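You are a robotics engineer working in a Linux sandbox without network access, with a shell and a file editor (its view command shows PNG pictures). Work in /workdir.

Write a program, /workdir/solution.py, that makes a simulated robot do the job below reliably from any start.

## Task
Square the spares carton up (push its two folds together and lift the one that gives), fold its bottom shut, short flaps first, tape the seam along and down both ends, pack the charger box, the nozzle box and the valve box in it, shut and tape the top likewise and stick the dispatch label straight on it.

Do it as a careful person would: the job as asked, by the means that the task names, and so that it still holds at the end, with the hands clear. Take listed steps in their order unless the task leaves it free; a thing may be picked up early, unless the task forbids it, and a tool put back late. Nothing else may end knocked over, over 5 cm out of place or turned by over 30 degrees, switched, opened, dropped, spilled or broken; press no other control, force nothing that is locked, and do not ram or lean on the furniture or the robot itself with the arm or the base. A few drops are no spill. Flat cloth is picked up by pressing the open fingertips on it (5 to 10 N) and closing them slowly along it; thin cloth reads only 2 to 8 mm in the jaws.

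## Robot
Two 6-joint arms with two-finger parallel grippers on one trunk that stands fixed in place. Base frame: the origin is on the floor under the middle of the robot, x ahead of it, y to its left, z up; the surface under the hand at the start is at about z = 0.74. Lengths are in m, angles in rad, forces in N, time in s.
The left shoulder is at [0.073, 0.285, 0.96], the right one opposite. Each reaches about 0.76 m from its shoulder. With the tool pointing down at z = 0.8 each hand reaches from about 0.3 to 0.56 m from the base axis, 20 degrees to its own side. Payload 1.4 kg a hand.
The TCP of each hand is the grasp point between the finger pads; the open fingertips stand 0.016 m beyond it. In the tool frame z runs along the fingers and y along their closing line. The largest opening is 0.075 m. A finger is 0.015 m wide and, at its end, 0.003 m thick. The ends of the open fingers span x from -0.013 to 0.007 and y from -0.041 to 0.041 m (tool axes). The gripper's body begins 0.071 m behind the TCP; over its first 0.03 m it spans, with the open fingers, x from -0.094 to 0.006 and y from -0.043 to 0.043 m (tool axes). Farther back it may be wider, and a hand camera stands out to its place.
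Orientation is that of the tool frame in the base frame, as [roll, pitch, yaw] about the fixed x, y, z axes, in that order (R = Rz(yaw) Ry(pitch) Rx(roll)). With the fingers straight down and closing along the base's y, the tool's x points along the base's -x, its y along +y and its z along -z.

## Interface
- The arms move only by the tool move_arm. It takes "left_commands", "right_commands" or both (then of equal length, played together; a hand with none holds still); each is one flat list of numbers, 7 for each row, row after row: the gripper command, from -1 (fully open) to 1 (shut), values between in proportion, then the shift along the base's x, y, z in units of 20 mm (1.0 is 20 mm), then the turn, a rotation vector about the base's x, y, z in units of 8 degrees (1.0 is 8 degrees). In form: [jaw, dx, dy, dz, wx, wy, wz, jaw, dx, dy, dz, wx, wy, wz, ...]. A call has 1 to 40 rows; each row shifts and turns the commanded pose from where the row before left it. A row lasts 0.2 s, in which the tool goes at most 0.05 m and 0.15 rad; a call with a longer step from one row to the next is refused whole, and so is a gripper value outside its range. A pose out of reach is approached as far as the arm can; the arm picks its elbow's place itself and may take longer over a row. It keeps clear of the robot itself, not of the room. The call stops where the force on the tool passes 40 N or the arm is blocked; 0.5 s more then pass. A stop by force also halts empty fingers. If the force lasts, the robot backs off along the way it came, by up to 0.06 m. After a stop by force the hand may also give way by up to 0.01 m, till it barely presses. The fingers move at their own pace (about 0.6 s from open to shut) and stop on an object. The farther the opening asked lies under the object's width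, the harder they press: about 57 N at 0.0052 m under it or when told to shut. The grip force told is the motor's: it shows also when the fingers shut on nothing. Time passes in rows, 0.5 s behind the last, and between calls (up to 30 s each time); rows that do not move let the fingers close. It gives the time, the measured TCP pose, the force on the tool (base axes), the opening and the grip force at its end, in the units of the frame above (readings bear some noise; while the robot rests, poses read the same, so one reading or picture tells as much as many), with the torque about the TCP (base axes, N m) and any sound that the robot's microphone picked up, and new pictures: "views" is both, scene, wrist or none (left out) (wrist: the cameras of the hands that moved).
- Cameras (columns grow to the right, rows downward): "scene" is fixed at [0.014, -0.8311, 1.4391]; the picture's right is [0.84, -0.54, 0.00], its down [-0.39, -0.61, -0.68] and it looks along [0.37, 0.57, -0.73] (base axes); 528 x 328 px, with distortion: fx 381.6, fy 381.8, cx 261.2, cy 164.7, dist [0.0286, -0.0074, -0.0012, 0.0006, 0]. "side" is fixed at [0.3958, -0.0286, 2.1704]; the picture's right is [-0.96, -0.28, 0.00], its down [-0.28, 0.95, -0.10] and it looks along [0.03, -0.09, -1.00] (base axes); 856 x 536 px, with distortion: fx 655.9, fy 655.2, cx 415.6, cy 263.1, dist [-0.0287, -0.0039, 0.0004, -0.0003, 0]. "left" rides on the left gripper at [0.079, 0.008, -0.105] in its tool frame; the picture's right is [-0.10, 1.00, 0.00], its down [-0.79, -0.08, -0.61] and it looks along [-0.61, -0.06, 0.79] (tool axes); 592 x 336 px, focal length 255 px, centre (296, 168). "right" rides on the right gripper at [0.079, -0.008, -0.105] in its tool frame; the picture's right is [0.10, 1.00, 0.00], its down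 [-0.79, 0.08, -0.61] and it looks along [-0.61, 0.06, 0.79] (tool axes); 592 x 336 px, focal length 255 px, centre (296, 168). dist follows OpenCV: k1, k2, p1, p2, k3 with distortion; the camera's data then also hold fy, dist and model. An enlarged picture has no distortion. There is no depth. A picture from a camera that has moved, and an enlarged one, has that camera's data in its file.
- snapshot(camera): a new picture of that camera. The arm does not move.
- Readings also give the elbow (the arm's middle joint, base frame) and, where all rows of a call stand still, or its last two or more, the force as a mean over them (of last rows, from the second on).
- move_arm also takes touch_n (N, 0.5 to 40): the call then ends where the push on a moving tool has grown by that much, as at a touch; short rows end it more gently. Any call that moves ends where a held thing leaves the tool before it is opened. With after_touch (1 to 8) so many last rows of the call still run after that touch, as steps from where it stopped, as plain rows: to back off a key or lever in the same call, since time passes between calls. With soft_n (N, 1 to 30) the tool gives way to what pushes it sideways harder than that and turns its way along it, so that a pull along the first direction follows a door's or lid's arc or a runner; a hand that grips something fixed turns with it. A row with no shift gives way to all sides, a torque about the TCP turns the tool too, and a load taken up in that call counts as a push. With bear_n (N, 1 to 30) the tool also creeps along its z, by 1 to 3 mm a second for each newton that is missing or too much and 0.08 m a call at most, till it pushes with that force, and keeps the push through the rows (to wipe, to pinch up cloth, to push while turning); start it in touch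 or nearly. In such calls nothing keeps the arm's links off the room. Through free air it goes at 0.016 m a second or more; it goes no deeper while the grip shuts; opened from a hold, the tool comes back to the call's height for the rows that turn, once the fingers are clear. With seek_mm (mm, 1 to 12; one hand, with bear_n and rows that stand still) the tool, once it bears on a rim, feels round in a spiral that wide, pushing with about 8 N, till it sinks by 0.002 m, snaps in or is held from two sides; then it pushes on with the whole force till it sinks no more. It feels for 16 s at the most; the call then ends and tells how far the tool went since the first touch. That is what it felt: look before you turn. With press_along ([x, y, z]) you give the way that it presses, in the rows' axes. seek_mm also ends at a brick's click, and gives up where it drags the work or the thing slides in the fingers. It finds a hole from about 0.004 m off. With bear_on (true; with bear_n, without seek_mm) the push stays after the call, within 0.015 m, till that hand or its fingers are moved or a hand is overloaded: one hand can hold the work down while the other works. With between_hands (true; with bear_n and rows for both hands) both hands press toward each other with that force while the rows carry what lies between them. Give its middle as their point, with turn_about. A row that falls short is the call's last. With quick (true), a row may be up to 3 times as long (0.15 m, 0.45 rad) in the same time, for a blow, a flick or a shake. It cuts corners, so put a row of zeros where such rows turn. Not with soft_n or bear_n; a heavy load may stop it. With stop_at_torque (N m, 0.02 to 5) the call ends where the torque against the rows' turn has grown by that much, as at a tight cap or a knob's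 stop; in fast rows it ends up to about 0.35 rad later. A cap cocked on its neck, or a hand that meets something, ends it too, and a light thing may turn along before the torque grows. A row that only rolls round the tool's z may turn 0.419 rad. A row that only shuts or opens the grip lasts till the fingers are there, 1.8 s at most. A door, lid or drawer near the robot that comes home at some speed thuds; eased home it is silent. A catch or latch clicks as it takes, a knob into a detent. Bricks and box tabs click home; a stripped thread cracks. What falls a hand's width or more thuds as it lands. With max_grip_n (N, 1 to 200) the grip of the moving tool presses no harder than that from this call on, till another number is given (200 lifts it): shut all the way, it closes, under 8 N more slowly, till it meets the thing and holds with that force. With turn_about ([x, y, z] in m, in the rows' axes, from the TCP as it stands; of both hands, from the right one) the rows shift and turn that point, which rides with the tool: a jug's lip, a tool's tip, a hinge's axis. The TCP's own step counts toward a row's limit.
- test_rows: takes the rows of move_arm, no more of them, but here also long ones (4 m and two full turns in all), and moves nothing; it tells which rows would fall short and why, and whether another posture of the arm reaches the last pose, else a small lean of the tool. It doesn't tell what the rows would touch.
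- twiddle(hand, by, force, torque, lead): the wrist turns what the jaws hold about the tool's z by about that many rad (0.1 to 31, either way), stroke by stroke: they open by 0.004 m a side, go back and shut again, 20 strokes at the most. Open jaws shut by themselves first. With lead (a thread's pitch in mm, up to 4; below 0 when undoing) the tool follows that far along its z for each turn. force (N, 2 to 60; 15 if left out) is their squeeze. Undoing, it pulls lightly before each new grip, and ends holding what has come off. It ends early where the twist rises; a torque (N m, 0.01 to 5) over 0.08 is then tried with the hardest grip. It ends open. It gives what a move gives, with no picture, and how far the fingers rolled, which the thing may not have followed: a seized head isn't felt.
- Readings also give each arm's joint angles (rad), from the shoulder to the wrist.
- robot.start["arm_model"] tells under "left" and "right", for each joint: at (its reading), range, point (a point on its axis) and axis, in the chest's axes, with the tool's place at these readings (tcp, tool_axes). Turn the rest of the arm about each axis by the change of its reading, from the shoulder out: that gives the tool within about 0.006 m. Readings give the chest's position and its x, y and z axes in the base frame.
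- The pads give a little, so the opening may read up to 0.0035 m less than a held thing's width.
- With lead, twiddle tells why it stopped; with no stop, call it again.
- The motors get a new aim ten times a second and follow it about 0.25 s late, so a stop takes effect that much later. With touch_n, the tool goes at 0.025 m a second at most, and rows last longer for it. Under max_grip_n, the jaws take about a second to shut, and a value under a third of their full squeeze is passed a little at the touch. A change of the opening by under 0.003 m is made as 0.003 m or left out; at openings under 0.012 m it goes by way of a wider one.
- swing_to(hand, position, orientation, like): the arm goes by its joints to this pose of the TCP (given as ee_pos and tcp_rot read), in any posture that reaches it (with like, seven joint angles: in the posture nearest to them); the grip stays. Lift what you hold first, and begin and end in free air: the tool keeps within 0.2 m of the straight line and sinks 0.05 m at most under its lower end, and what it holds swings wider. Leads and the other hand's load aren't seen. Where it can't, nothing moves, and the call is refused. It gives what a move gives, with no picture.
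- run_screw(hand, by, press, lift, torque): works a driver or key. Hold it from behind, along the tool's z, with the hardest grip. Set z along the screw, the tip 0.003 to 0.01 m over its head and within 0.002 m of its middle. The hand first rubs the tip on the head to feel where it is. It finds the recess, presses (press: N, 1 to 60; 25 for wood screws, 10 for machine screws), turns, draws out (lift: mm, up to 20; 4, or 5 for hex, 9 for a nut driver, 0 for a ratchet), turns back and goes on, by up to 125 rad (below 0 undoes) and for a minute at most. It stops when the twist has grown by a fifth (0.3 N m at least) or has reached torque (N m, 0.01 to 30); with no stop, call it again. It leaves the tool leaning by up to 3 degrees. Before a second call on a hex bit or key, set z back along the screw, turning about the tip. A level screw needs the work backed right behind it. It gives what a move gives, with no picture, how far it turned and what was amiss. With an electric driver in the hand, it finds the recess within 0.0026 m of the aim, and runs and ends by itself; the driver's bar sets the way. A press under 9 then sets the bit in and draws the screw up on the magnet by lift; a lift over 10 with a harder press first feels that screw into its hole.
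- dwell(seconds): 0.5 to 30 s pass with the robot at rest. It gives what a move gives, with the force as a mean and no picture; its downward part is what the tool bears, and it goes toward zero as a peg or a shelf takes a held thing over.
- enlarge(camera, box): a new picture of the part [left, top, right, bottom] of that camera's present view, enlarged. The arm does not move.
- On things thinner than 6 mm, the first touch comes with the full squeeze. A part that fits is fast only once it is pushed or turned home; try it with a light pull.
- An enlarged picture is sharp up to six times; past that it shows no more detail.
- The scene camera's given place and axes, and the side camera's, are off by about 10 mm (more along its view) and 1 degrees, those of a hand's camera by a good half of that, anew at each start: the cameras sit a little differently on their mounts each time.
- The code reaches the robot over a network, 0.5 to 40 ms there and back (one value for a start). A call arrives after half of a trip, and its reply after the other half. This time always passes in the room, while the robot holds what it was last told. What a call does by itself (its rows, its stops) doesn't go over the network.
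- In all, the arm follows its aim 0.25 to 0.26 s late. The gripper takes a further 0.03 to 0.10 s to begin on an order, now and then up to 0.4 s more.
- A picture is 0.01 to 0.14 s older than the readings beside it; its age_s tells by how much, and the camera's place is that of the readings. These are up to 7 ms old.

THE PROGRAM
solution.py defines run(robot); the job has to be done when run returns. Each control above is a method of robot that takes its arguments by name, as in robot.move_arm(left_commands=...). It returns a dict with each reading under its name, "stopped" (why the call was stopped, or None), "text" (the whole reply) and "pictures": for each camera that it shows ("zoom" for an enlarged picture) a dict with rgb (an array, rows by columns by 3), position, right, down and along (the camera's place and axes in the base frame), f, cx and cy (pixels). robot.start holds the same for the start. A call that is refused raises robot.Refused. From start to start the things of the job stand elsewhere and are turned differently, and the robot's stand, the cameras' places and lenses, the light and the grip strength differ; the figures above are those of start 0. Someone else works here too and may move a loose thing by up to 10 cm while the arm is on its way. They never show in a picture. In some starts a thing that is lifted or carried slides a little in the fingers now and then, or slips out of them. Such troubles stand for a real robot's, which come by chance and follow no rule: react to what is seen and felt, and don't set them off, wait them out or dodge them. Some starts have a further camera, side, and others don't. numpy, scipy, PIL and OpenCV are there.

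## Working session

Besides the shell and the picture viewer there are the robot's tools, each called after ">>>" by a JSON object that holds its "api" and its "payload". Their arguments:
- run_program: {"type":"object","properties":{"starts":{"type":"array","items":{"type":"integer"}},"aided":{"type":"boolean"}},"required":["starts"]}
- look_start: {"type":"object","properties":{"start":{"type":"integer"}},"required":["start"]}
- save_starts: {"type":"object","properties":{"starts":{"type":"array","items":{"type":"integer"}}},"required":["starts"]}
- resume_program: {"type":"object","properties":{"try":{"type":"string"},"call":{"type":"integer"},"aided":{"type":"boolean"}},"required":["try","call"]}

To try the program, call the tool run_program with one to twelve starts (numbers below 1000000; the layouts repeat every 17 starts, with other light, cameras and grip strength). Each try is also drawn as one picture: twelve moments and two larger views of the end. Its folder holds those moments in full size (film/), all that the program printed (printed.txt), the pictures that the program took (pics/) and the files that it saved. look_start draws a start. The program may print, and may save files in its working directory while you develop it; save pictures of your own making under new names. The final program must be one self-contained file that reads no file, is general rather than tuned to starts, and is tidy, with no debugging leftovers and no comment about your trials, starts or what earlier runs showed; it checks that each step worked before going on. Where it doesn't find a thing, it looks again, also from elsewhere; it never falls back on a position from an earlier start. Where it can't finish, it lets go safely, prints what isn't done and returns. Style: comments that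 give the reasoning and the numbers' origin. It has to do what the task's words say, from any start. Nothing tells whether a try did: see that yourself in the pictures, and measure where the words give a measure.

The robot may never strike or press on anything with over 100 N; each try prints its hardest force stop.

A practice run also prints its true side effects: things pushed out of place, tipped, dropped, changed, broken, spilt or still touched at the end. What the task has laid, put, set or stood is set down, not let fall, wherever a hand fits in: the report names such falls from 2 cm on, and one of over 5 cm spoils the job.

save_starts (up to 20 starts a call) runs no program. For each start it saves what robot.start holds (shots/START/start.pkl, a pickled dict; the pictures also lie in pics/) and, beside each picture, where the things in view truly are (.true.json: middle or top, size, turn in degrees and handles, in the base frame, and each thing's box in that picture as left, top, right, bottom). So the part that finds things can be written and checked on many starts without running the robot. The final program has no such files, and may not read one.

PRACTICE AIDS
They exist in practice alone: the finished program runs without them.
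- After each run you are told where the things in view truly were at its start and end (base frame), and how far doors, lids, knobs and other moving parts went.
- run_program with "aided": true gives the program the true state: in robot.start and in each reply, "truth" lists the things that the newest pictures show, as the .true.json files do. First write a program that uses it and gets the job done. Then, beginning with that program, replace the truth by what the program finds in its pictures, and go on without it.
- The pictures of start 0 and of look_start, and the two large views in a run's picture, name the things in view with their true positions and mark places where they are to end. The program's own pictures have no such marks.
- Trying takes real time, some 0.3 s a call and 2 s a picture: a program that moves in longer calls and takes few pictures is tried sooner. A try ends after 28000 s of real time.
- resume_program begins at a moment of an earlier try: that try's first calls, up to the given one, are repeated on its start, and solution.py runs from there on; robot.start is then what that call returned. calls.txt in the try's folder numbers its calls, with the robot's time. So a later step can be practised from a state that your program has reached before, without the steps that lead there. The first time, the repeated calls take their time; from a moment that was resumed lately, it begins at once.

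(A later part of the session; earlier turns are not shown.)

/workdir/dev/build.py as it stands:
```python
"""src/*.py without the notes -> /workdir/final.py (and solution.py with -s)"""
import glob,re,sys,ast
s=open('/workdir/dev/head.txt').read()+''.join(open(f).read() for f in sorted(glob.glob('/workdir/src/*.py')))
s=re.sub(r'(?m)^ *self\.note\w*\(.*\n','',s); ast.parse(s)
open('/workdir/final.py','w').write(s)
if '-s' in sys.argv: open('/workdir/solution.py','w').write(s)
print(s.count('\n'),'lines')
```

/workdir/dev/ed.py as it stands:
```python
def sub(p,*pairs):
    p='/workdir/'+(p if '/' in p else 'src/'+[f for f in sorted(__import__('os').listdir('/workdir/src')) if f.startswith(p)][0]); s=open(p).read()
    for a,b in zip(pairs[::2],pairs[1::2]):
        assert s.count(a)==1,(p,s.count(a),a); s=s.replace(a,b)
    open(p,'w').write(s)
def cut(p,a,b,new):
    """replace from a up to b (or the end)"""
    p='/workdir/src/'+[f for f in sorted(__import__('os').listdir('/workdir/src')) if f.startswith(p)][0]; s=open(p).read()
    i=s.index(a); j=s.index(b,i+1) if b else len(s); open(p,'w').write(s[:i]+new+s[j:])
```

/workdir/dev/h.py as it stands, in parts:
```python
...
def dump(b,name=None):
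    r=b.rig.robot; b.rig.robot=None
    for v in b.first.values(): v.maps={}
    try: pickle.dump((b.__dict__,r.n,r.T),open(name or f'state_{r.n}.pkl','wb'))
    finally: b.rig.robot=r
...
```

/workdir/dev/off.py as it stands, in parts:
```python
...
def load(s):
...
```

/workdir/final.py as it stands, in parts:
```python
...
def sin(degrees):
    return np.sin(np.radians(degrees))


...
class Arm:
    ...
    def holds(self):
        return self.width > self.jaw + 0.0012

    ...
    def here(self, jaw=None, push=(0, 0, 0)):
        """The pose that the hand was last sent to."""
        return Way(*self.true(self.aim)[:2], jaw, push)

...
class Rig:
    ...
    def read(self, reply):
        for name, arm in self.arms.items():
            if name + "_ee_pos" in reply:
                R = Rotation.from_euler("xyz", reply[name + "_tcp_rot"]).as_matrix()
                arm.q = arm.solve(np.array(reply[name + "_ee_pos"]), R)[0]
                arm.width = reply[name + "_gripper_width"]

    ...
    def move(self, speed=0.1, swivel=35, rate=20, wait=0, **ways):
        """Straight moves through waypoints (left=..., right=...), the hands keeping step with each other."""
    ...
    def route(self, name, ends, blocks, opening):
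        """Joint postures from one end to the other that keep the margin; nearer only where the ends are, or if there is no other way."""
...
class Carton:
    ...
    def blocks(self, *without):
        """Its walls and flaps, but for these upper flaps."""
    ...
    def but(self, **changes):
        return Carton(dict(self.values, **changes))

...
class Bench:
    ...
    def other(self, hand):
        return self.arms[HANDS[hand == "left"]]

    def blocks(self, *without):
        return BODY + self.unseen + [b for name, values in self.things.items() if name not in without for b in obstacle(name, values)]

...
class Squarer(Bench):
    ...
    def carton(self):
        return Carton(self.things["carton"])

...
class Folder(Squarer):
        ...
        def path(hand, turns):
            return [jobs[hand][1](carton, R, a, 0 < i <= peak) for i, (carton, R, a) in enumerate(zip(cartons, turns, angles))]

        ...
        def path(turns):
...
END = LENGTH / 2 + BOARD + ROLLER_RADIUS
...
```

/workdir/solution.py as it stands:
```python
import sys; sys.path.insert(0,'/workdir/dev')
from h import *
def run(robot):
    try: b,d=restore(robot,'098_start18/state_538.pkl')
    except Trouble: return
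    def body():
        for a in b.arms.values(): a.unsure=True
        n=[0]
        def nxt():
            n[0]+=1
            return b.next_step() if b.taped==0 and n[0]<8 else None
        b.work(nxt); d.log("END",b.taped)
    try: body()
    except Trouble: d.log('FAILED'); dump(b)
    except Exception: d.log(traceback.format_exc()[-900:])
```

```bash
cd /workdir; awk 'length>160{print FNR": "$0}' final.py
```

```text
435:                 self.call("swing_to", hand=name, position=p.tolist(), orientation=Rotation.from_matrix(R).as_euler("xyz").tolist(), like=np.insert(q, 2, 0).tolist())
559:         for path, share, rest, width in (([arm.aim, ends[0]], 0.45, 1, arm.jaw), (self.route(name, ends, blocks, opening), pace, 2, jaw), ([ends[1], goal], 0.45, 3, jaw)):
1776:                 self.rig.move(speed=0.06, **goals, **{hand: arm.here(push=against) for hand, arm in self.arms.items() if arm.holds() and hand not in ways and not arm.weight})
1829:             grip, ease = self.choose(lambda *grip: self.comfort(other.name, [self.pinch(self.carton, *grip)] * len(angles), "carton", touched=self.carton.blocks(), beside=beside),
1830:                                      [(0, other.side * along, -other.side * slant, facing) for along in (0.06, 0.09) for slant in range(-20, 61, 10) for facing in (1, -1)])
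2053: DOWN_THE_END = [*[(s, 0.012, lean, 0, 7.5) for s, lean in ((-0.03, 8), (-0.01, 18), (0.01, 28), (0.03, 38), (0.05, 47), (0.07, 55), (0.09, 62), (0.102, 66), (0.111, 68))],
2054:                 (0.111, 0.012, 68, 0, 0.5), (END + 0.006, 0.016, 70, 0, 0), (END + 0.006, -0.008, 70, 0, 0), (END, -0.008, 70, -1, 0), (END, -0.008, 70, -6.5, 0),
2377:         goals = [(abs(dx - 0.05) * 4 + abs(dy) * 4 + abs(yaw + 74) / 100, carton.but(x=x + dx, y=y + dy, yaw=yaw, lying=True, sealed=True, **dict.fromkeys(FLAPS, 0.0)))
2634:         (grasp, pitch, _), best = self.choose(ease, [(cost + pitch / 80 + (pitch / 60) ** 2, grasp, pitch, e) for cost, grasp, e in grasps for pitch in range(5, 66, 5)])
2816:             grips = [(-down * (height - 0.01), frame(down * cos(slant) + ahead * sin(slant), ahead * facing)) for facing in (1, -1) for slant in range(-40, 41, 20)]
2903:         self.see_carton(*[c.sheared(shear).values for c in guesses for shear in ([c.shear] if c.sealed else (FLAT, 12, 30, 58, 86) if c.lying else (65, 90, 115))])
```

```bash
cd /workdir; cat > /tmp/e.py <<'EOF'
import sys; sys.path.insert(0,'/workdir/dev')
from ed import *
sub('b','''position=p.tolist(), orientation=Rotation.from_matrix(R).as_euler("xyz").tolist(), like=''','''position=p.tolist(), orientation=Rotation.from_matrix(R).as_euler("xyz").tolist(),
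                          like=''',
'''0.45, 1, arm.jaw), (self.route(name, ends, blocks, opening), pace, 2, jaw), ([ends[1]''','''0.45, 1, arm.jaw), (self.route(name, ends, blocks, opening), pace, 2, jaw),
                                         ([ends[1]''')
sub('g','''self.rig.move(speed=0.06, **goals, **{hand: arm.here(push=against) for hand, arm in self.arms.items() if arm.holds() and hand not in ways and not arm.weight})''',
'''self.rig.move(speed=0.06, **goals, **{hand: arm.here(push=against) for hand, arm in self.arms.items()
                                                      if arm.holds() and hand not in ways and not arm.weight})''',
'''* len(angles), "carton", touched=self.carton.blocks(), beside=beside),
                                     [(0, other.side * along, -other.side * slant, facing) for along in (0.06, 0.09) for slant''','''* len(angles), "carton",
                                                                touched=self.carton.blocks(), beside=beside),
                                     [(0, other.side * along, -other.side * slant, facing)
                                      for along in (0.06, 0.09) for slant''')
sub('h','''(0.01, 28), (0.03, 38), (0.05, 47), (0.07, 55), (0.09, 62), (0.102, 66), (0.111, 68))],
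                (0.111, 0.012, 68, 0, 0.5), (END + 0.006, 0.016, 70, 0, 0), (END + 0.006, -0.008, 70, 0, 0), (END, -0.008, 70, -1, 0), (END, -0.008, 70, -6.5, 0),
                (END, -0.03''','''(0.01, 28), (0.03, 38), (0.05, 47), (0.07, 55),
                                                            (0.09, 62), (0.102, 66), (0.111, 68))],
                (0.111, 0.012, 68, 0, 0.5), (END + 0.006, 0.016, 70, 0, 0), (END + 0.006, -0.008, 70, 0, 0),
                (END, -0.008, 70, -1, 0), (END, -0.008, 70, -6.5, 0), (END, -0.03''')
sub('i','''+ abs(yaw + 74) / 100, carton.but(x=x + dx''','''+ abs(yaw + 74) / 100,
                  carton.but(x=x + dx''')
sub('j','''(pitch / 60) ** 2, grasp, pitch, e) for cost, grasp''','''(pitch / 60) ** 2, grasp, pitch, e)
                                                     for cost, grasp''')
sub('k','''ahead * sin(slant), ahead * facing)) for facing''','''ahead * sin(slant), ahead * facing))
                     for facing''')
sub('z','''for c in guesses for shear in ([c.shear]''','''for c in guesses
                          for shear in ([c.shear]''')
EOF
python - <<'EOF'
import ast; open('/tmp/before.ast','w').write(ast.dump(ast.parse(open('/workdir/final.py').read())))
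EOF
python /tmp/e.py && python dev/build.py -s && python dev/lint.py; python - <<'EOF'
import ast; print('same code:',open('/tmp/before.ast').read()==ast.dump(ast.parse(open('/workdir/solution.py').read())))
EOF
cmp final.py solution.py && md5sum solution.py; cp solution.py dev/solution_v100.py
```

```text
2985 lines
[]
long lines 0 160
same code: True
1e182e1505b2084cfc4660ecb619f2fa  solution.py
```

>>> {"api": "run_program", "payload": {"starts": [101,102,103,104,105,106,107,108]}}

```text
start 101: the program ran to its end; ended at 1578 s after 1015 calls; force stops 0; side effects: none; picture: runs/100_start101/film.png
truly, at the start (base frame, m): spares carton middle [0.443, -0.134, 0.742], turned -79.0 degrees; charger box middle [0.685, 0.214, 0.76], turned 179.0 degrees; spares carton inside top [0.4, -0.142, 0.828], turned -79.0 degrees; nozzle box middle [0.485, 0.296, 0.756], turned 49.0 degrees; valve box middle [0.428, 0.122, 0.758], turned -2.0 degrees; dispatch label middle [0.629, 0.089, 0.815], turned -82.0 degrees; spares carton front bottom flap middle [0.351, -0.152, 0.742], turned to 0.0 degrees (shut 90.0, open 0.0); spares carton left bottom flap middle [0.348, -0.117, 0.749], turned to 0.0 degrees (shut 90.0, open 0.0); spares carton left wall middle [0.436, -0.099, 0.749], turned to 2.0 degrees (shut 90.0, open 0.0); spares carton back bottom flap middle [0.385, -0.319, 0.752], turned to 0.0 degrees (shut 90.0, open 0.0); spares carton back wall middle [0.477, -0.3, 0.752], turned to 178.0 degrees (shut 90.0, open 0.0); spares carton right bottom flap middle [0.395, -0.352, 0.745], turned to -0.0 degrees (shut 90.0, open 0.0); spares carton left top flap middle [0.525, -0.082, 0.749], turned to 0.0 degrees (shut 90.0, open 0.0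); spares carton front top flap middle [0.535, -0.115, 0.742], turned to 0.0 degrees (shut 90.0, open 0.0); spares carton right wall middle [0.484, -0.335, 0.745], turned to 2.0 degrees (shut 90.0, open 0.0); spares carton back top flap middle [0.569, -0.282, 0.752], turned to 0.0 degrees (shut 90.0, open 0.0)
truly, at the end (base frame, m): spares carton middle [0.496, -0.17, 0.792], turned -65.0 degrees; charger box middle [0.404, -0.258, 0.767], turned 113.0 degrees; spares carton inside top [0.418, -0.207, 0.748], turned -65.0 degrees; nozzle box middle [0.482, -0.236, 0.763], turned -59.0 degrees; dispatch label middle [0.461, -0.193, 0.845], turned -155.0 degrees; spares carton back top flap middle [0.379, -0.227, 0.843], turned to 90.2 degrees (shut 90.0, open 0.0); spares carton back wall middle [0.34, -0.246, 0.792], turned to 90.6 degrees (shut 90.0, open 0.0); spares carton right top flap middle [0.451, -0.279, 0.839], turned to 90.0 degrees (shut 90.0, open 0.0); spares carton left top flap middle [0.385, -0.137, 0.836], turned to 94.6 degrees (shut 90.0, open 0.0); spares carton back bottom flap middle [0.379, -0.227, 0.742], turned to 90.0 degrees (shut 90.0, open 0.0); spares carton front top flap middle [0.457, -0.189, 0.843], turned to 90.2 degrees (shut 90.0, open 0.0); spares carton right wall middle [0.47, -0.318, 0.792], turned to 89.4 degrees (shut 90.0, open 0.0); spares carton left wall middle [0.366, -0.098, 0.792], turned to 89.4 degrees (shut 90.0, open 0.0); spares carton left bottom flap middle [0.384, -0.137, 0.75], turned to 96.0 degrees (shut 90.0, open 0.0); spares carton front bottom flap middle [0.457, -0.189, 0.742], turned to 90.0 degrees (shut 90.0, open 0.0)
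truly, parts that move: spares carton front bottom flap turns from 90 (shut) to 0 (open) degrees: 0 at the start, -7.6 to 90.5 on the way, 90 at the end; spares carton left bottom flap turns from 90 (shut) to 0 (open) degrees: 0 at the start, -1.7 to 166.3 on the way, 96 at the end; spares carton left wall turns from 90 (shut) to 0 (open) degrees: 2 at the start, 2 to 135 on the way, 89.4 at the end; spares carton back bottom flap turns from 90 (shut) to 0 (open) degrees: 0 at the start, -15.8 to 90.4 on the way, 90 at the end; spares carton back wall turns from 90 (shut) to 0 (open) degrees: 178 at the start, 45 to 178 on the way, 90.6 at the end; spares carton right bottom flap turns from 90 (shut) to 0 (open) degrees: -0 at the start, -0 to 156.7 on the way, 89.7 at the end; spares carton left top flap turns from 90 (shut) to 0 (open) degrees: 0 at the start, 0 to 160.8 on the way, 94.6 at the end; spares carton front top flap turns from 90 (shut) to 0 (open) degrees: 0 at the start, -12.6 to 90.3 on the way, 90.2 at the end
The carton is packed, taped and labelled.

start 102: the program ran to its end; ended at 1614 s after 1056 calls; force stops 0; side effects: none; picture: runs/100_start102/film.png
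truly, at the start (base frame, m): spares carton middle [0.322, -0.272, 0.742], turned -80.0 degrees; charger box middle [0.295, -0.054, 0.76], turned 86.0 degrees; spares carton inside top [0.278, -0.28, 0.828], turned -80.0 degrees; nozzle box middle [0.295, 0.219, 0.756], turned 100.0 degrees; valve box middle [0.3, 0.092, 0.758], turned -172.0 degrees; dispatch label middle [0.508, 0.052, 0.815], turned -117.0 degrees; spares carton back wall middle [0.351, -0.44, 0.752], turned to 178.0 degrees (shut 90.0, open 0.0); spares carton left wall middle [0.316, -0.238, 0.749], turned to 2.0 degrees (shut 90.0, open 0.0); spares carton back top flap middle [0.444, -0.424, 0.752], turned to 0.0 degrees (shut 90.0, open 0.0); spares carton front top flap middle [0.415, -0.256, 0.742], turned to 0.0 degrees (shut 90.0, open 0.0); spares carton back bottom flap middle [0.259, -0.456, 0.752], turned to 0.0 degrees (shut 90.0, open 0.0); spares carton right wall middle [0.357, -0.475, 0.745], turned to 2.0 degrees (shut 90.0, open 0.0); spares carton front bottom flap middle [0.23, -0.289, 0.742], turned to 0.0 degrees (shut 90.0, open 0.0); spares carton left top flap middle [0.405, -0.222, 0.749], turned to 0.0 degrees (shut 90.0, open 0.0); spares carton left bottom flap middle [0.227, -0.253, 0.749], turned to 0.0 degrees (shut 90.0, open 0.0); spares carton right top flap middle [0.446, -0.459, 0.745], turned to -0.0 degrees (shut 90.0, open 0.0)
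truly, at the end (base frame, m): spares carton middle [0.458, -0.173, 0.792], turned -64.0 degrees; charger box middle [0.367, -0.273, 0.767], turned -51.0 degrees; spares carton inside top [0.381, -0.211, 0.748], turned -64.0 degrees; nozzle box middle [0.436, -0.242, 0.763], turned -61.0 degrees; valve box middle [0.376, -0.265, 0.805], turned 27.0 degrees; dispatch label middle [0.424, -0.198, 0.845], turned -154.0 degrees; spares carton back top flap middle [0.342, -0.231, 0.843], turned to 90.2 degrees (shut 90.0, open 0.0); spares carton back wall middle [0.303, -0.25, 0.792], turned to 90.5 degrees (shut 90.0, open 0.0); spares carton right top flap middle [0.415, -0.282, 0.839], turned to 90.0 degrees (shut 90.0, open 0.0); spares carton left top flap middle [0.346, -0.141, 0.838], turned to 91.6 degrees (shut 90.0, open 0.0); spares carton front top flap middle [0.42, -0.192, 0.843], turned to 90.2 degrees (shut 90.0, open 0.0); spares carton back bottom flap middle [0.342, -0.231, 0.742], turned to 90.0 degrees (shut 90.0, open 0.0); spares carton right wall middle [0.434, -0.321, 0.792], turned to 89.5 degrees (shut 90.0, open 0.0); spares carton left wall middle [0.327, -0.102, 0.792], turned to 89.5 degrees (shut 90.0, open 0.0); spares carton left bottom flap middle [0.346, -0.141, 0.745], turned to 89.7 degrees (shut 90.0, open 0.0); spares carton front bottom flap middle [0.42, -0.192, 0.742], turned to 90.0 degrees (shut 90.0, open 0.0)
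truly, parts that move: spares carton back wall turns from 90 (shut) to 0 (open) degrees: 178 at the start, 45 to 178 on the way, 90.5 at the end; spares carton left wall turns from 90 (shut) to 0 (open) degrees: 2 at the start, 2 to 135 on the way, 89.5 at the end; spares carton back top flap turns from 90 (shut) to 0 (open) degrees: 0 at the start, -4.4 to 90.3 on the way, 90.2 at the end; spares carton front top flap turns from 90 (shut) to 0 (open) degrees: 0 at the start, -11.9 to 90.3 on the way, 90.2 at the end; spares carton back bottom flap turns from 90 (shut) to 0 (open) degrees: 0 at the start, -15.1 to 90.3 on the way, 90 at the end; spares carton right wall turns from 90 (shut) to 0 (open) degrees: 2 at the start, 2 to 135 on the way, 89.5 at the end; spares carton front bottom flap turns from 90 (shut) to 0 (open) degrees: 0 at the start, -4.8 to 90.3 on the way, 90 at the end; spares carton left top flap turns from 90 (shut) to 0 (open) degrees: 0 at the start, -0.1 to 157.4 on the way, 91.6 at the end
The carton is packed, taped and labelled.

start 103: the program ran to its end; ended at 1890 s after 1160 calls; force stops 0; side effects: none; picture: runs/100_start103/film.png
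truly, at the start (base frame, m): spares carton middle [0.383, -0.194, 0.742], turned -96.0 degrees; charger box middle [0.313, 0.063, 0.76], turned 89.0 degrees; spares carton inside top [0.339, -0.189, 0.828], turned -96.0 degrees; nozzle box middle [0.445, 0.061, 0.756], turned 128.0 degrees; valve box middle [0.363, 0.286, 0.758], turned 166.0 degrees; dispatch label middle [0.556, 0.089, 0.815], turned -90.0 degrees; spares carton left wall middle [0.387, -0.159, 0.749], turned to 2.0 degrees (shut 90.0, open 0.0); spares carton front bottom flap middle [0.29, -0.184, 0.742], turned to 0.0 degrees (shut 90.0, open 0.0); spares carton left bottom flap middle [0.298, -0.149, 0.749], turned to 0.0 degrees (shut 90.0, open 0.0); spares carton back wall middle [0.365, -0.362, 0.752], turned to 178.0 degrees (shut 90.0, open 0.0); spares carton back bottom flap middle [0.272, -0.352, 0.752], turned to 0.0 degrees (shut 90.0, open 0.0); spares carton front top flap middle [0.477, -0.204, 0.742], turned to 0.0 degrees (shut 90.0, open 0.0); spares carton left top flap middle [0.477, -0.168, 0.749], turned to 0.0 degrees (shut 90.0, open 0.0); spares carton right wall middle [0.361, -0.398, 0.745], turned to 2.0 degrees (shut 90.0, open 0.0); spares carton right bottom flap middle [0.272, -0.388, 0.745], turned to -0.0 degrees (shut 90.0, open 0.0); spares carton back top flap middle [0.459, -0.372, 0.752], turned to 0.0 degrees (shut 90.0, open 0.0)
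truly, at the end (base frame, m): spares carton middle [0.459, -0.174, 0.792], turned -63.0 degrees; charger box middle [0.363, -0.252, 0.766], turned -61.0 degrees; spares carton inside top [0.382, -0.214, 0.748], turned -63.0 degrees; nozzle box middle [0.419, -0.203, 0.763], turned 129.0 degrees; valve box middle [0.37, -0.261, 0.805], turned -151.0 degrees; dispatch label middle [0.421, -0.198, 0.845], turned -153.0 degrees; spares carton back top flap middle [0.343, -0.236, 0.843], turned to 90.2 degrees (shut 90.0, open 0.0); spares carton back wall middle [0.305, -0.255, 0.792], turned to 90.7 degrees (shut 90.0, open 0.0); spares carton right top flap middle [0.417, -0.285, 0.839], turned to 89.9 degrees (shut 90.0, open 0.0); spares carton left top flap middle [0.346, -0.145, 0.838], turned to 92.1 degrees (shut 90.0, open 0.0); spares carton front top flap middle [0.42, -0.194, 0.843], turned to 90.2 degrees (shut 90.0, open 0.0); spares carton back bottom flap middle [0.343, -0.236, 0.742], turned to 90.0 degrees (shut 90.0, open 0.0); spares carton right wall middle [0.437, -0.323, 0.792], turned to 89.3 degrees (shut 90.0, open 0.0); spares carton left wall middle [0.326, -0.106, 0.792], turned to 89.3 degrees (shut 90.0, open 0.0); spares carton left bottom flap middle [0.346, -0.145, 0.745], turned to 89.7 degrees (shut 90.0, open 0.0); spares carton front bottom flap middle [0.42, -0.194, 0.742], turned to 90.0 degrees (shut 90.0, open 0.0)
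truly, parts that move: spares carton left wall turns from 90 (shut) to 0 (open) degrees: 2 at the start, 2 to 135 on the way, 89.3 at the end; spares carton front bottom flap turns from 90 (shut) to 0 (open) degrees: 0 at the start, -5.1 to 90.3 on the way, 90 at the end; spares carton left bottom flap turns from 90 (shut) to 0 (open) degrees: 0 at the start, 0 to 159.2 on the way, 89.7 at the end; spares carton back wall turns from 90 (shut) to 0 (open) degrees: 178 at the start, 45 to 178 on the way, 90.7 at the end; spares carton back bottom flap turns from 90 (shut) to 0 (open) degrees: 0 at the start, -27.1 to 90.3 on the way, 90 at the end; spares carton front top flap turns from 90 (shut) to 0 (open) degrees: 0 at the start, -10.1 to 90.3 on the way, 90.2 at the end; spares carton left top flap turns from 90 (shut) to 0 (open) degrees: 0 at the start, -0.1 to 156.7 on the way, 92.1 at the end; spares carton right wall turns from 90 (shut) to 0 (open) degrees: 2 at the start, 2 to 135 on the way, 89.3 at the end
square: the fold did not give
square: the fold did not give
shut: a flap is stuck
pack_box: a move was stopped: stopped in row 1 (right hand): the held thing left the tool; the commanded pose is now the measured one
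The carton is packed, taped and labelled.

start 104: the program ran to its end; ended at 1554 s after 985 calls; force stops 0; side effects: none; picture: runs/100_start104/film.png
truly, at the start (base frame, m): spares carton middle [0.395, -0.185, 0.742], turned -90.0 degrees; charger box middle [0.471, 0.163, 0.76], turned 59.0 degrees; spares carton inside top [0.35, -0.185, 0.828], turned -90.0 degrees; nozzle box middle [0.304, 0.056, 0.756], turned 134.0 degrees; valve box middle [0.292, 0.18, 0.758], turned 37.0 degrees; dispatch label middle [0.53, 0.02, 0.815], turned -90.0 degrees; spares carton left bottom flap middle [0.305, -0.15, 0.749], turned to 0.0 degrees (shut 90.0, open 0.0); spares carton front bottom flap middle [0.301, -0.185, 0.742], turned to 0.0 degrees (shut 90.0, open 0.0); spares carton left wall middle [0.395, -0.15, 0.749], turned to 2.0 degrees (shut 90.0, open 0.0); spares carton back bottom flap middle [0.301, -0.355, 0.752], turned to 0.0 degrees (shut 90.0, open 0.0); spares carton back wall middle [0.395, -0.355, 0.752], turned to 178.0 degrees (shut 90.0, open 0.0); spares carton left top flap middle [0.485, -0.15, 0.749], turned to 0.0 degrees (shut 90.0, open 0.0); spares carton front top flap middle [0.489, -0.185, 0.742], turned to 0.0 degrees (shut 90.0, open 0.0); spares carton right bottom flap middle [0.305, -0.39, 0.745], turned to -0.0 degrees (shut 90.0, open 0.0); spares carton right wall middle [0.395, -0.39, 0.745], turned to 2.0 degrees (shut 90.0, open 0.0); spares carton back top flap middle [0.489, -0.355, 0.752], turned to 0.0 degrees (shut 90.0, open 0.0)
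truly, at the end (base frame, m): spares carton middle [0.48, -0.183, 0.792], turned -66.0 degrees; charger box middle [0.382, -0.256, 0.766], turned -65.0 degrees; spares carton inside top [0.401, -0.218, 0.748], turned -66.0 degrees; nozzle box middle [0.455, -0.241, 0.763], turned 114.0 degrees; valve box middle [0.394, -0.26, 0.805], turned -154.0 degrees; dispatch label middle [0.442, -0.205, 0.845], turned -156.0 degrees; spares carton back top flap middle [0.362, -0.238, 0.843], turned to 90.2 degrees (shut 90.0, open 0.0); spares carton back wall middle [0.322, -0.255, 0.792], turned to 90.8 degrees (shut 90.0, open 0.0); spares carton right top flap middle [0.432, -0.291, 0.839], turned to 89.9 degrees (shut 90.0, open 0.0); spares carton left top flap middle [0.37, -0.147, 0.836], turned to 93.7 degrees (shut 90.0, open 0.0); spares carton front top flap middle [0.441, -0.201, 0.843], turned to 90.2 degrees (shut 90.0, open 0.0); spares carton back bottom flap middle [0.362, -0.238, 0.742], turned to 90.0 degrees (shut 90.0, open 0.0); spares carton right wall middle [0.45, -0.331, 0.792], turned to 89.2 degrees (shut 90.0, open 0.0); spares carton left wall middle [0.352, -0.107, 0.792], turned to 89.2 degrees (shut 90.0, open 0.0); spares carton left bottom flap middle [0.37, -0.147, 0.748], turned to 93.0 degrees (shut 90.0, open 0.0); spares carton front bottom flap middle [0.441, -0.201, 0.742], turned to 90.0 degrees (shut 90.0, open 0.0)
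truly, parts that move: spares carton left bottom flap turns from 90 (shut) to 0 (open) degrees: 0 at the start, -0.1 to 162.3 on the way, 93 at the end; spares carton front bottom flap turns from 90 (shut) to 0 (open) degrees: 0 at the start, -10.3 to 90.4 on the way, 90 at the end; spares carton left wall turns from 90 (shut) to 0 (open) degrees: 2 at the start, 2 to 135 on the way, 89.2 at the end; spares carton back bottom flap turns from 90 (shut) to 0 (open) degrees: 0 at the start, -29 to 90.3 on the way, 90 at the end; spares carton back wall turns from 90 (shut) to 0 (open) degrees: 178 at the start, 45 to 178 on the way, 90.8 at the end; spares carton left top flap turns from 90 (shut) to 0 (open) degrees: 0 at the start, -0.4 to 160.1 on the way, 93.7 at the end; spares carton front top flap turns from 90 (shut) to 0 (open) degrees: 0 at the start, -12.7 to 90.3 on the way, 90.2 at the end; spares carton right bottom flap turns from 90 (shut) to 0 (open) degrees: -0 at the start, -0 to 150.9 on the way, 89.7 at the end
The carton is packed, taped and labelled.

start 105: the program ran to its end; ended at 1617 s after 1043 calls; force stops 0; side effects: none; picture: runs/100_start105/film.png
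truly, at the start (base frame, m): spares carton middle [0.511, -0.172, 0.742], turned -106.0 degrees; charger box middle [0.498, 0.296, 0.76], turned -161.0 degrees; spares carton inside top [0.468, -0.16, 0.828], turned -106.0 degrees; nozzle box middle [0.401, 0.066, 0.756], turned -152.0 degrees; valve box middle [0.604, 0.239, 0.758], turned -175.0 degrees; dispatch label middle [0.574, 0.115, 0.815], turned -123.0 degrees; spares carton left bottom flap middle [0.435, -0.113, 0.749], turned to 0.0 degrees (shut 90.0, open 0.0); spares carton front bottom flap middle [0.421, -0.146, 0.742], turned to 0.0 degrees (shut 90.0, open 0.0); spares carton back bottom flap middle [0.373, -0.309, 0.752], turned to 0.0 degrees (shut 90.0, open 0.0); spares carton left wall middle [0.521, -0.139, 0.749], turned to 2.0 degrees (shut 90.0, open 0.0); spares carton back wall middle [0.463, -0.335, 0.752], turned to 178.0 degrees (shut 90.0, open 0.0); spares carton left top flap middle [0.607, -0.164, 0.749], turned to 0.0 degrees (shut 90.0, open 0.0); spares carton front top flap middle [0.601, -0.199, 0.742], turned to 0.0 degrees (shut 90.0, open 0.0); label feeder middle [0.596, 0.101, 0.777], turned -123.0 degrees; spares carton back top flap middle [0.553, -0.362, 0.752], turned to 0.0 degrees (shut 90.0, open 0.0)
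truly, at the end (base frame, m): spares carton middle [0.506, -0.168, 0.792], turned -63.0 degrees; charger box middle [0.406, -0.238, 0.766], turned -63.0 degrees; spares carton inside top [0.429, -0.207, 0.748], turned -63.0 degrees; nozzle box middle [0.487, -0.231, 0.763], turned 123.0 degrees; valve box middle [0.417, -0.238, 0.804], turned -154.0 degrees; dispatch label middle [0.469, -0.192, 0.845], turned -153.0 degrees; spares carton back top flap middle [0.391, -0.228, 0.843], turned to 90.2 degrees (shut 90.0, open 0.0); spares carton back wall middle [0.352, -0.248, 0.792], turned to 90.5 degrees (shut 90.0, open 0.0); spares carton right top flap middle [0.465, -0.278, 0.839], turned to 90.0 degrees (shut 90.0, open 0.0); spares carton left top flap middle [0.394, -0.137, 0.835], turned to 96.2 degrees (shut 90.0, open 0.0); spares carton back bottom flap middle [0.391, -0.228, 0.742], turned to 90.0 degrees (shut 90.0, open 0.0); spares carton front top flap middle [0.468, -0.188, 0.843], turned to 90.2 degrees (shut 90.0, open 0.0); spares carton left wall middle [0.374, -0.099, 0.792], turned to 89.5 degrees (shut 90.0, open 0.0); spares carton right wall middle [0.484, -0.317, 0.792], turned to 89.5 degrees (shut 90.0, open 0.0); spares carton left bottom flap middle [0.394, -0.138, 0.745], turned to 89.7 degrees (shut 90.0, open 0.0); spares carton front bottom flap middle [0.468, -0.188, 0.742], turned to 90.0 degrees (shut 90.0, open 0.0)
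truly, parts that move: spares carton left bottom flap turns from 90 (shut) to 0 (open) degrees: 0 at the start, 0 to 155.9 on the way, 89.7 at the end; spares carton front bottom flap turns from 90 (shut) to 0 (open) degrees: 0 at the start, -5 to 90.4 on the way, 90 at the end; spares carton back bottom flap turns from 90 (shut) to 0 (open) degrees: 0 at the start, -15.8 to 90.3 on the way, 90 at the end; spares carton left wall turns from 90 (shut) to 0 (open) degrees: 2 at the start, 2 to 135 on the way, 89.5 at the end; spares carton back wall turns from 90 (shut) to 0 (open) degrees: 178 at the start, 45 to 178 on the way, 90.5 at the end; spares carton left top flap turns from 90 (shut) to 0 (open) degrees: 0 at the start, 0 to 165.2 on the way, 96.2 at the end; spares carton front top flap turns from 90 (shut) to 0 (open) degrees: 0 at the start, -6 to 90.3 on the way, 90.2 at the end; spares carton back top flap turns from 90 (shut) to 0 (open) degrees: 0 at the start, -4.9 to 90.3 on the way, 90.2 at the end
The carton is packed, taped and labelled.

start 106: the program ran to its end; ended at 1723 s after 1120 calls; force stops 0; side effects: none; picture: runs/100_start106/film.png
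truly, at the start (base frame, m): spares carton middle [0.528, -0.142, 0.742], turned -99.0 degrees; charger box middle [0.402, 0.14, 0.76], turned -97.0 degrees; spares carton inside top [0.484, -0.135, 0.828], turned -99.0 degrees; nozzle box middle [0.519, 0.137, 0.756], turned -25.0 degrees; valve box middle [0.545, 0.242, 0.758], turned 143.0 degrees; dispatch label middle [0.63, 0.07, 0.815], turned -90.0 degrees; spares carton front bottom flap middle [0.436, -0.127, 0.742], turned to 0.0 degrees (shut 90.0, open 0.0); spares carton left bottom flap middle [0.445, -0.093, 0.749], turned to 0.0 degrees (shut 90.0, open 0.0); spares carton back bottom flap middle [0.408, -0.294, 0.752], turned to 0.0 degrees (shut 90.0, open 0.0); spares carton left wall middle [0.534, -0.107, 0.749], turned to 2.0 degrees (shut 90.0, open 0.0); spares carton back wall middle [0.501, -0.309, 0.752], turned to 178.0 degrees (shut 90.0, open 0.0); spares carton left top flap middle [0.623, -0.121, 0.749], turned to 0.0 degrees (shut 90.0, open 0.0); spares carton front top flap middle [0.621, -0.157, 0.742], turned to 0.0 degrees (shut 90.0, open 0.0); spares carton back top flap middle [0.594, -0.324, 0.752], turned to 0.0 degrees (shut 90.0, open 0.0); label feeder middle [0.656, 0.07, 0.777], turned -90.0 degrees
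truly, at the end (base frame, m): spares carton middle [0.508, -0.177, 0.792], turned -62.0 degrees; charger box middle [0.408, -0.251, 0.766], turned 115.0 degrees; spares carton inside top [0.431, -0.218, 0.748], turned -62.0 degrees; nozzle box middle [0.495, -0.252, 0.763], turned -56.0 degrees; valve box middle [0.422, -0.257, 0.805], turned 26.0 degrees; dispatch label middle [0.471, -0.199, 0.845], turned -152.0 degrees; spares carton back top flap middle [0.393, -0.24, 0.843], turned to 90.0 degrees (shut 90.0, open 0.0); spares carton back wall middle [0.355, -0.26, 0.792], turned to 90.5 degrees (shut 90.0, open 0.0); spares carton left top flap middle [0.395, -0.149, 0.838], turned to 92.2 degrees (shut 90.0, open 0.0); spares carton right top flap middle [0.469, -0.288, 0.839], turned to 89.8 degrees (shut 90.0, open 0.0); spares carton back bottom flap middle [0.393, -0.24, 0.742], turned to 90.0 degrees (shut 90.0, open 0.0); spares carton front top flap middle [0.47, -0.197, 0.843], turned to 90.0 degrees (shut 90.0, open 0.0); spares carton left wall middle [0.374, -0.111, 0.792], turned to 89.5 degrees (shut 90.0, open 0.0); spares carton right wall middle [0.489, -0.326, 0.792], turned to 89.5 degrees (shut 90.0, open 0.0); spares carton left bottom flap middle [0.395, -0.149, 0.745], turned to 89.7 degrees (shut 90.0, open 0.0); spares carton front bottom flap middle [0.47, -0.197, 0.742], turned to 90.0 degrees (shut 90.0, open 0.0)
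truly, parts that move: spares carton front bottom flap turns from 90 (shut) to 0 (open) degrees: 0 at the start, -5.5 to 90.4 on the way, 90 at the end; spares carton left bottom flap turns from 90 (shut) to 0 (open) degrees: 0 at the start, 0 to 158.9 on the way, 89.7 at the end; spares carton back bottom flap turns from 90 (shut) to 0 (open) degrees: 0 at the start, -14.8 to 90.3 on the way, 90 at the end; spares carton left wall turns from 90 (shut) to 0 (open) degrees: 2 at the start, 2 to 135 on the way, 89.5 at the end; spares carton back wall turns from 90 (shut) to 0 (open) degrees: 178 at the start, 45 to 178 on the way, 90.5 at the end; spares carton left top flap turns from 90 (shut) to 0 (open) degrees: 0 at the start, 0 to 158.4 on the way, 92.2 at the end; spares carton front top flap turns from 90 (shut) to 0 (open) degrees: 0 at the start, -11.1 to 90.3 on the way, 90 at the end; spares carton back top flap turns from 90 (shut) to 0 (open) degrees: 0 at the start, -4.9 to 90.3 on the way, 90 at the end
pack_box: the valve box was moved
seal: the gun has slipped in the jaws
The carton is packed, taped and labelled.

start 107: the program ran to its end; ended at 1564 s after 1002 calls; force stops 0; side effects: none; picture: runs/100_start107/film.png
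truly, at the start (base frame, m): spares carton middle [0.438, -0.132, 0.742], turned -74.0 degrees; charger box middle [0.341, 0.161, 0.76], turned -58.0 degrees; spares carton inside top [0.395, -0.144, 0.828], turned -74.0 degrees; nozzle box middle [0.45, 0.173, 0.756], turned -93.0 degrees; valve box middle [0.425, 0.288, 0.758], turned 66.0 degrees; dispatch label middle [0.545, 0.111, 0.815], turned -108.0 degrees; spares carton left bottom flap middle [0.342, -0.123, 0.749], turned to 0.0 degrees (shut 90.0, open 0.0); spares carton front bottom flap middle [0.347, -0.158, 0.742], turned to 0.0 degrees (shut 90.0, open 0.0); spares carton left wall middle [0.428, -0.099, 0.749], turned to 2.0 degrees (shut 90.0, open 0.0); spares carton back bottom flap middle [0.393, -0.321, 0.752], turned to 0.0 degrees (shut 90.0, open 0.0); spares carton back wall middle [0.484, -0.296, 0.752], turned to 178.0 degrees (shut 90.0, open 0.0); spares carton right bottom flap middle [0.407, -0.354, 0.745], turned to -0.0 degrees (shut 90.0, open 0.0); spares carton left top flap middle [0.515, -0.074, 0.749], turned to 0.0 degrees (shut 90.0, open 0.0); spares carton front top flap middle [0.528, -0.107, 0.742], turned to 0.0 degrees (shut 90.0, open 0.0); spares carton right wall middle [0.493, -0.33, 0.745], turned to 2.0 degrees (shut 90.0, open 0.0); spares carton back top flap middle [0.574, -0.271, 0.752], turned to 0.0 degrees (shut 90.0, open 0.0)
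truly, at the end (base frame, m): spares carton middle [0.455, -0.173, 0.792], turned -64.0 degrees; charger box middle [0.357, -0.252, 0.767], turned -72.0 degrees; spares carton inside top [0.377, -0.211, 0.748], turned -64.0 degrees; nozzle box middle [0.436, -0.237, 0.763], turned 125.0 degrees; valve box middle [0.371, -0.266, 0.806], turned 26.0 degrees; dispatch label middle [0.418, -0.194, 0.845], turned -155.0 degrees; spares carton back top flap middle [0.338, -0.231, 0.843], turned to 90.2 degrees (shut 90.0, open 0.0); spares carton back wall middle [0.299, -0.25, 0.792], turned to 90.6 degrees (shut 90.0, open 0.0); spares carton right top flap middle [0.411, -0.283, 0.839], turned to 90.0 degrees (shut 90.0, open 0.0); spares carton left top flap middle [0.343, -0.14, 0.834], turned to 96.5 degrees (shut 90.0, open 0.0); spares carton front top flap middle [0.416, -0.192, 0.843], turned to 90.2 degrees (shut 90.0, open 0.0); spares carton back bottom flap middle [0.338, -0.231, 0.742], turned to 90.0 degrees (shut 90.0, open 0.0); spares carton right wall middle [0.43, -0.321, 0.792], turned to 89.4 degrees (shut 90.0, open 0.0); spares carton left wall middle [0.324, -0.102, 0.792], turned to 89.4 degrees (shut 90.0, open 0.0); spares carton left bottom flap middle [0.343, -0.141, 0.745], turned to 89.7 degrees (shut 90.0, open 0.0); spares carton front bottom flap middle [0.416, -0.192, 0.742], turned to 90.0 degrees (shut 90.0, open 0.0)
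truly, parts that move: spares carton left bottom flap turns from 90 (shut) to 0 (open) degrees: 0 at the start, 0 to 158 on the way, 89.7 at the end; spares carton front bottom flap turns from 90 (shut) to 0 (open) degrees: 0 at the start, -5 to 90.3 on the way, 90 at the end; spares carton left wall turns from 90 (shut) to 0 (open) degrees: 2 at the start, 2 to 135 on the way, 89.4 at the end; spares carton back bottom flap turns from 90 (shut) to 0 (open) degrees: 0 at the start, -29.4 to 90.3 on the way, 90 at the end; spares carton back wall turns from 90 (shut) to 0 (open) degrees: 178 at the start, 45 to 178 on the way, 90.6 at the end; spares carton right bottom flap turns from 90 (shut) to 0 (open) degrees: -0 at the start, -0 to 151.8 on the way, 89.7 at the end; spares carton left top flap turns from 90 (shut) to 0 (open) degrees: 0 at the start, 0 to 164 on the way, 96.5 at the end; spares carton front top flap turns from 90 (shut) to 0 (open) degrees: 0 at the start, -17.4 to 90.3 on the way, 90.2 at the end
pack_box: the nozzle box was moved
The carton is packed, taped and labelled.

start 108: the program ran to its end; ended at 1574 s after 988 calls; force stops 0; side effects: none; picture: runs/100_start108/film.png
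truly, at the start (base frame, m): charger box middle [0.357, 0.078, 0.76], turned 63.0 degrees; spares carton inside top [0.463, -0.228, 0.828], turned -94.0 degrees; nozzle box middle [0.484, -0.009, 0.756], turned 44.0 degrees; valve box middle [0.469, 0.169, 0.758], turned 58.0 degrees; dispatch label middle [0.58, -0.03, 0.815], turned -90.0 degrees; spares carton left bottom flap middle [0.42, -0.19, 0.749], turned to 0.0 degrees (shut 90.0, open 0.0); spares carton front bottom flap middle [0.414, -0.225, 0.742], turned to 0.0 degrees (shut 90.0, open 0.0); spares carton back bottom flap middle [0.403, -0.394, 0.752], turned to 0.0 degrees (shut 90.0, open 0.0); spares carton left wall middle [0.509, -0.196, 0.749], turned to 2.0 degrees (shut 90.0, open 0.0); spares carton right bottom flap middle [0.404, -0.429, 0.745], turned to -0.0 degrees (shut 90.0, open 0.0); spares carton back wall middle [0.496, -0.4, 0.752], turned to 178.0 degrees (shut 90.0, open 0.0); spares carton left top flap middle [0.599, -0.201, 0.749], turned to 0.0 degrees (shut 90.0, open 0.0); spares carton front top flap middle [0.601, -0.237, 0.742], turned to 0.0 degrees (shut 90.0, open 0.0); spares carton back top flap middle [0.59, -0.406, 0.752], turned to 0.0 degrees (shut 90.0, open 0.0); label feeder middle [0.606, -0.03, 0.777], turned -90.0 degrees
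truly, at the end (base frame, m): spares carton middle [0.47, -0.176, 0.792], turned -63.0 degrees; charger box middle [0.371, -0.25, 0.766], turned -63.0 degrees; spares carton inside top [0.392, -0.215, 0.748], turned -63.0 degrees; nozzle box middle [0.456, -0.241, 0.763], turned 124.0 degrees; valve box middle [0.38, -0.256, 0.805], turned 27.0 degrees; dispatch label middle [0.43, -0.202, 0.845], turned -154.0 degrees; spares carton back top flap middle [0.354, -0.237, 0.843], turned to 90.2 degrees (shut 90.0, open 0.0); spares carton back wall middle [0.316, -0.257, 0.792], turned to 90.8 degrees (shut 90.0, open 0.0); spares carton right top flap middle [0.428, -0.287, 0.839], turned to 90.0 degrees (shut 90.0, open 0.0); spares carton left top flap middle [0.357, -0.146, 0.834], turned to 96.8 degrees (shut 90.0, open 0.0); spares carton front top flap middle [0.431, -0.196, 0.843], turned to 90.2 degrees (shut 90.0, open 0.0); spares carton back bottom flap middle [0.354, -0.237, 0.742], turned to 90.0 degrees (shut 90.0, open 0.0); spares carton right wall middle [0.448, -0.325, 0.792], turned to 89.2 degrees (shut 90.0, open 0.0); spares carton left wall middle [0.337, -0.108, 0.792], turned to 89.2 degrees (shut 90.0, open 0.0); spares carton left bottom flap middle [0.358, -0.146, 0.745], turned to 89.7 degrees (shut 90.0, open 0.0); spares carton front bottom flap middle [0.431, -0.196, 0.742], turned to 90.0 degrees (shut 90.0, open 0.0)
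truly, parts that move: spares carton left bottom flap turns from 90 (shut) to 0 (open) degrees: 0 at the start, -1.3 to 150.7 on the way, 89.7 at the end; spares carton front bottom flap turns from 90 (shut) to 0 (open) degrees: 0 at the start, -5.2 to 90.3 on the way, 90 at the end; spares carton back bottom flap turns from 90 (shut) to 0 (open) degrees: 0 at the start, -22.8 to 90.3 on the way, 90 at the end; spares carton left wall turns from 90 (shut) to 0 (open) degrees: 2 at the start, 2 to 135 on the way, 89.2 at the end; spares carton right bottom flap turns from 90 (shut) to 0 (open) degrees: -0 at the start, -0.1 to 158.1 on the way, 89.7 at the end; spares carton back wall turns from 90 (shut) to 0 (open) degrees: 178 at the start, 45 to 178 on the way, 90.8 at the end; spares carton left top flap turns from 90 (shut) to 0 (open) degrees: 0 at the start, 0 to 166.2 on the way, 96.8 at the end; spares carton front top flap turns from 90 (shut) to 0 (open) degrees: 0 at the start, -8.4 to 90.3 on the way, 90.2 at the end
The carton is packed, taped and labelled.
```

```bash
cd /workdir; md5sum solution.py; ls -l --time-style=full-iso runs/100_start*/film.png | awk '{print $7,$9}'; ls runs/100_start101; ls runs/100_start101/film; ls runs/100_start101/pics | wc -l; ls runs/100_start101/pics | grep png | tail -30 | tr '\n' ' '
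```

```text
1e182e1505b2084cfc4660ecb619f2fa  solution.py
00:00:00.000000000 runs/100_start101/film.png
00:00:00.000000000 runs/100_start102/film.png
00:00:00.000000000 runs/100_start103/film.png
00:00:00.000000000 runs/100_start104/film.png
00:00:00.000000000 runs/100_start105/film.png
00:00:00.000000000 runs/100_start106/film.png
00:00:00.000000000 runs/100_start107/film.png
00:00:00.000000000 runs/100_start108/film.png
calls.txt
film
film.png
pics
printed.txt
solution.py
00_0s.png
01_37s.png
02_93s.png
03_166s.png
04_273s.png
05_377s.png
06_580s.png
07_794s.png
08_980s.png
09_1148s.png
10_1416s.png
11_1578s.png
712
887_left.png 888_zoom.png 889_zoom.png 892_right.png 893_zoom.png 894_zoom.png 900_right.png 901_zoom.png 902_zoom.png 904_right.png 905_zoom.png 906_zoom.png 911_right.png 912_zoom.png 913_zoom.png 970_right.png 971_zoom.png 972_zoom.png 980_right.png 982_right.png 983_zoom.png 984_zoom.png 985_zoom.png 986_zoom.png 988_left.png 989_zoom.png 990_zoom.png 992_right.png 996_left.png 998_left.png 
```

View /workdir/runs/100_start101/film.png

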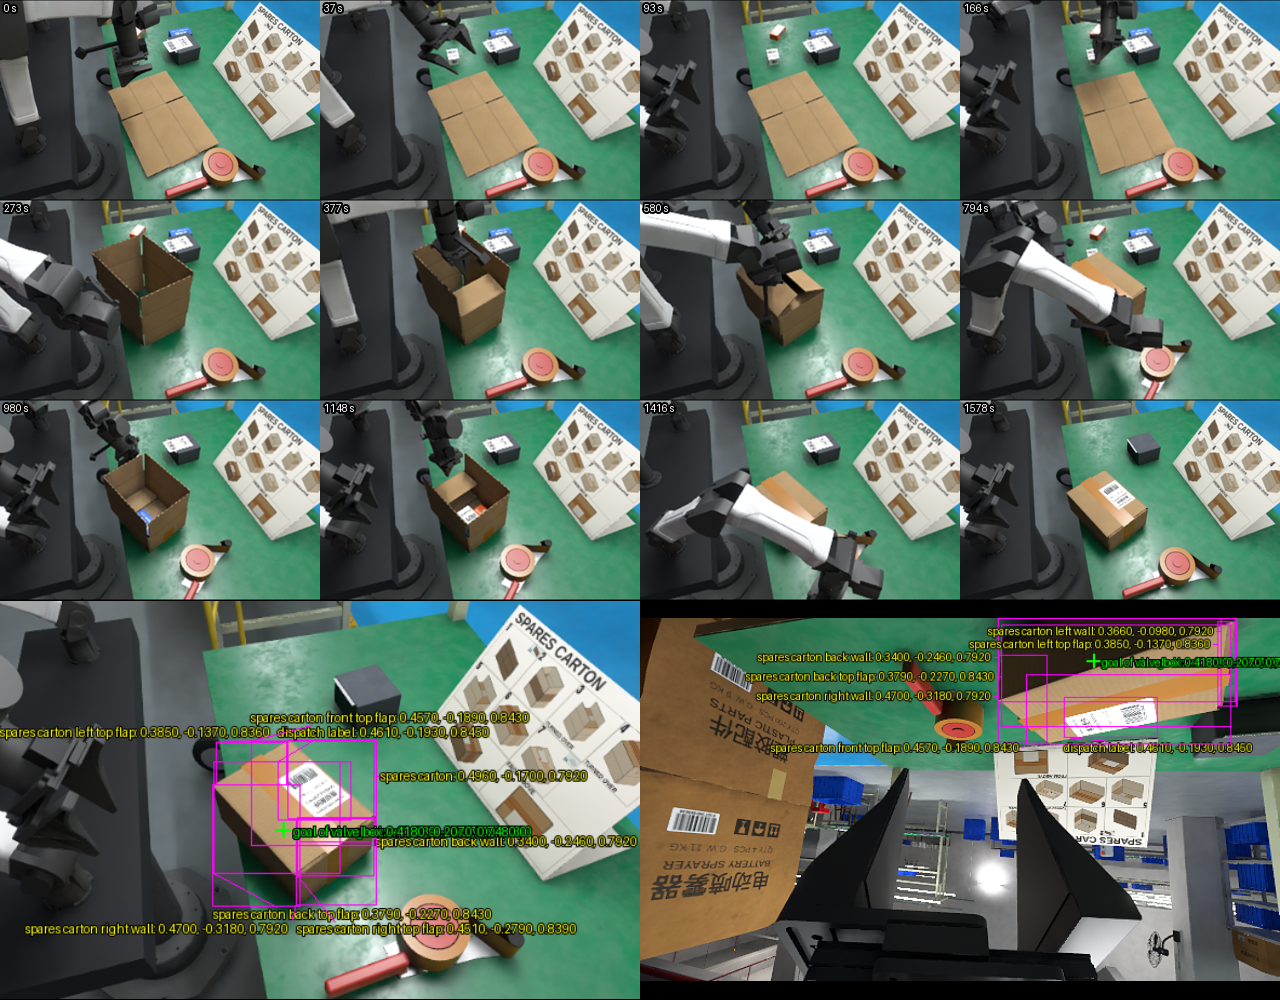

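```bash
cd /workdir; cat > dev/sheet.py <<'EOF'
"""sheet.py OUT RUN...: per try, the hand pictures of both ends of both seams, and the last view of the label"""
import sys,glob,re,os,json,numpy as np,cv2
rows=[]
for run in sys.argv[2:]:
    P=sorted((int(re.match(r'\d+',os.path.basename(f))[0]),f) for f in glob.glob(run+'/pics/*.png'))
    P=[(n,f) for n,f in P if n>0]; s=''.join(f.split('_')[-1][0] for _,f in P)
    hits=[]
    for m in re.finditer(r'rr(z+)(l)z+(r)',s):
        l,r=P[m.start(2)][1],P[m.start(3)][1]; a=[json.load(open(f[:-3]+'json')) for f in(l,r)]
        a=[x.get('camera',x) if isinstance(x.get('camera',x),dict) else x for x in a]
        if a[0]['along'][1]<-.3 and a[1]['along'][1]>.3 and len(m[1])%2==0: hits.append((l,r))
    print(run,[[os.path.basename(f) for f in h] for h in hits])
    hits=[hits[0],hits[-1]]
    tiles=[cv2.resize(cv2.imread(f)[10:260,146:446],(270,225)) for h in hits for f in h]
    last=[f for _,f in P if f.endswith('zoom.png')]
    end=cv2.imread(sorted(glob.glob(run+'/film/*.png'))[-1]); tiles.append(cv2.resize(end,(362,225)))
    cv2.putText(tiles[0],run[-3:],(4,18),0,.6,(0,255,255),2); rows.append(np.hstack(tiles))
cv2.imwrite(sys.argv[1],np.vstack(rows))
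EOF
python dev/sheet.py /tmp/s1.png runs/100_start10{1,2,3,4}; python dev/sheet.py /tmp/s2.png runs/100_start10{5,6,7,8}
```

```text
runs/100_start101 [['528_left.png', '532_right.png'], ['988_left.png', '992_right.png']]
runs/100_start102 [['498_left.png', '502_right.png'], ['923_left.png', '928_right.png']]
runs/100_start103 [['1136_left.png', '1140_right.png']]
runs/100_start104 [['528_left.png', '532_right.png'], ['957_left.png', '961_right.png']]
runs/100_start105 [['561_left.png', '565_right.png'], ['1015_left.png', '1020_right.png']]
runs/100_start106 [['508_left.png', '512_right.png'], ['1069_left.png', '1073_right.png']]
runs/100_start107 [['486_left.png', '490_right.png'], ['950_left.png', '954_right.png']]
runs/100_start108 []Traceback (most recent call last):
  File "/workdir/dev/sheet.py", line 13, in <module>
    hits=[hits[0],hits[-1]]
          ~~~~^^^
IndexError: list index out of range
```

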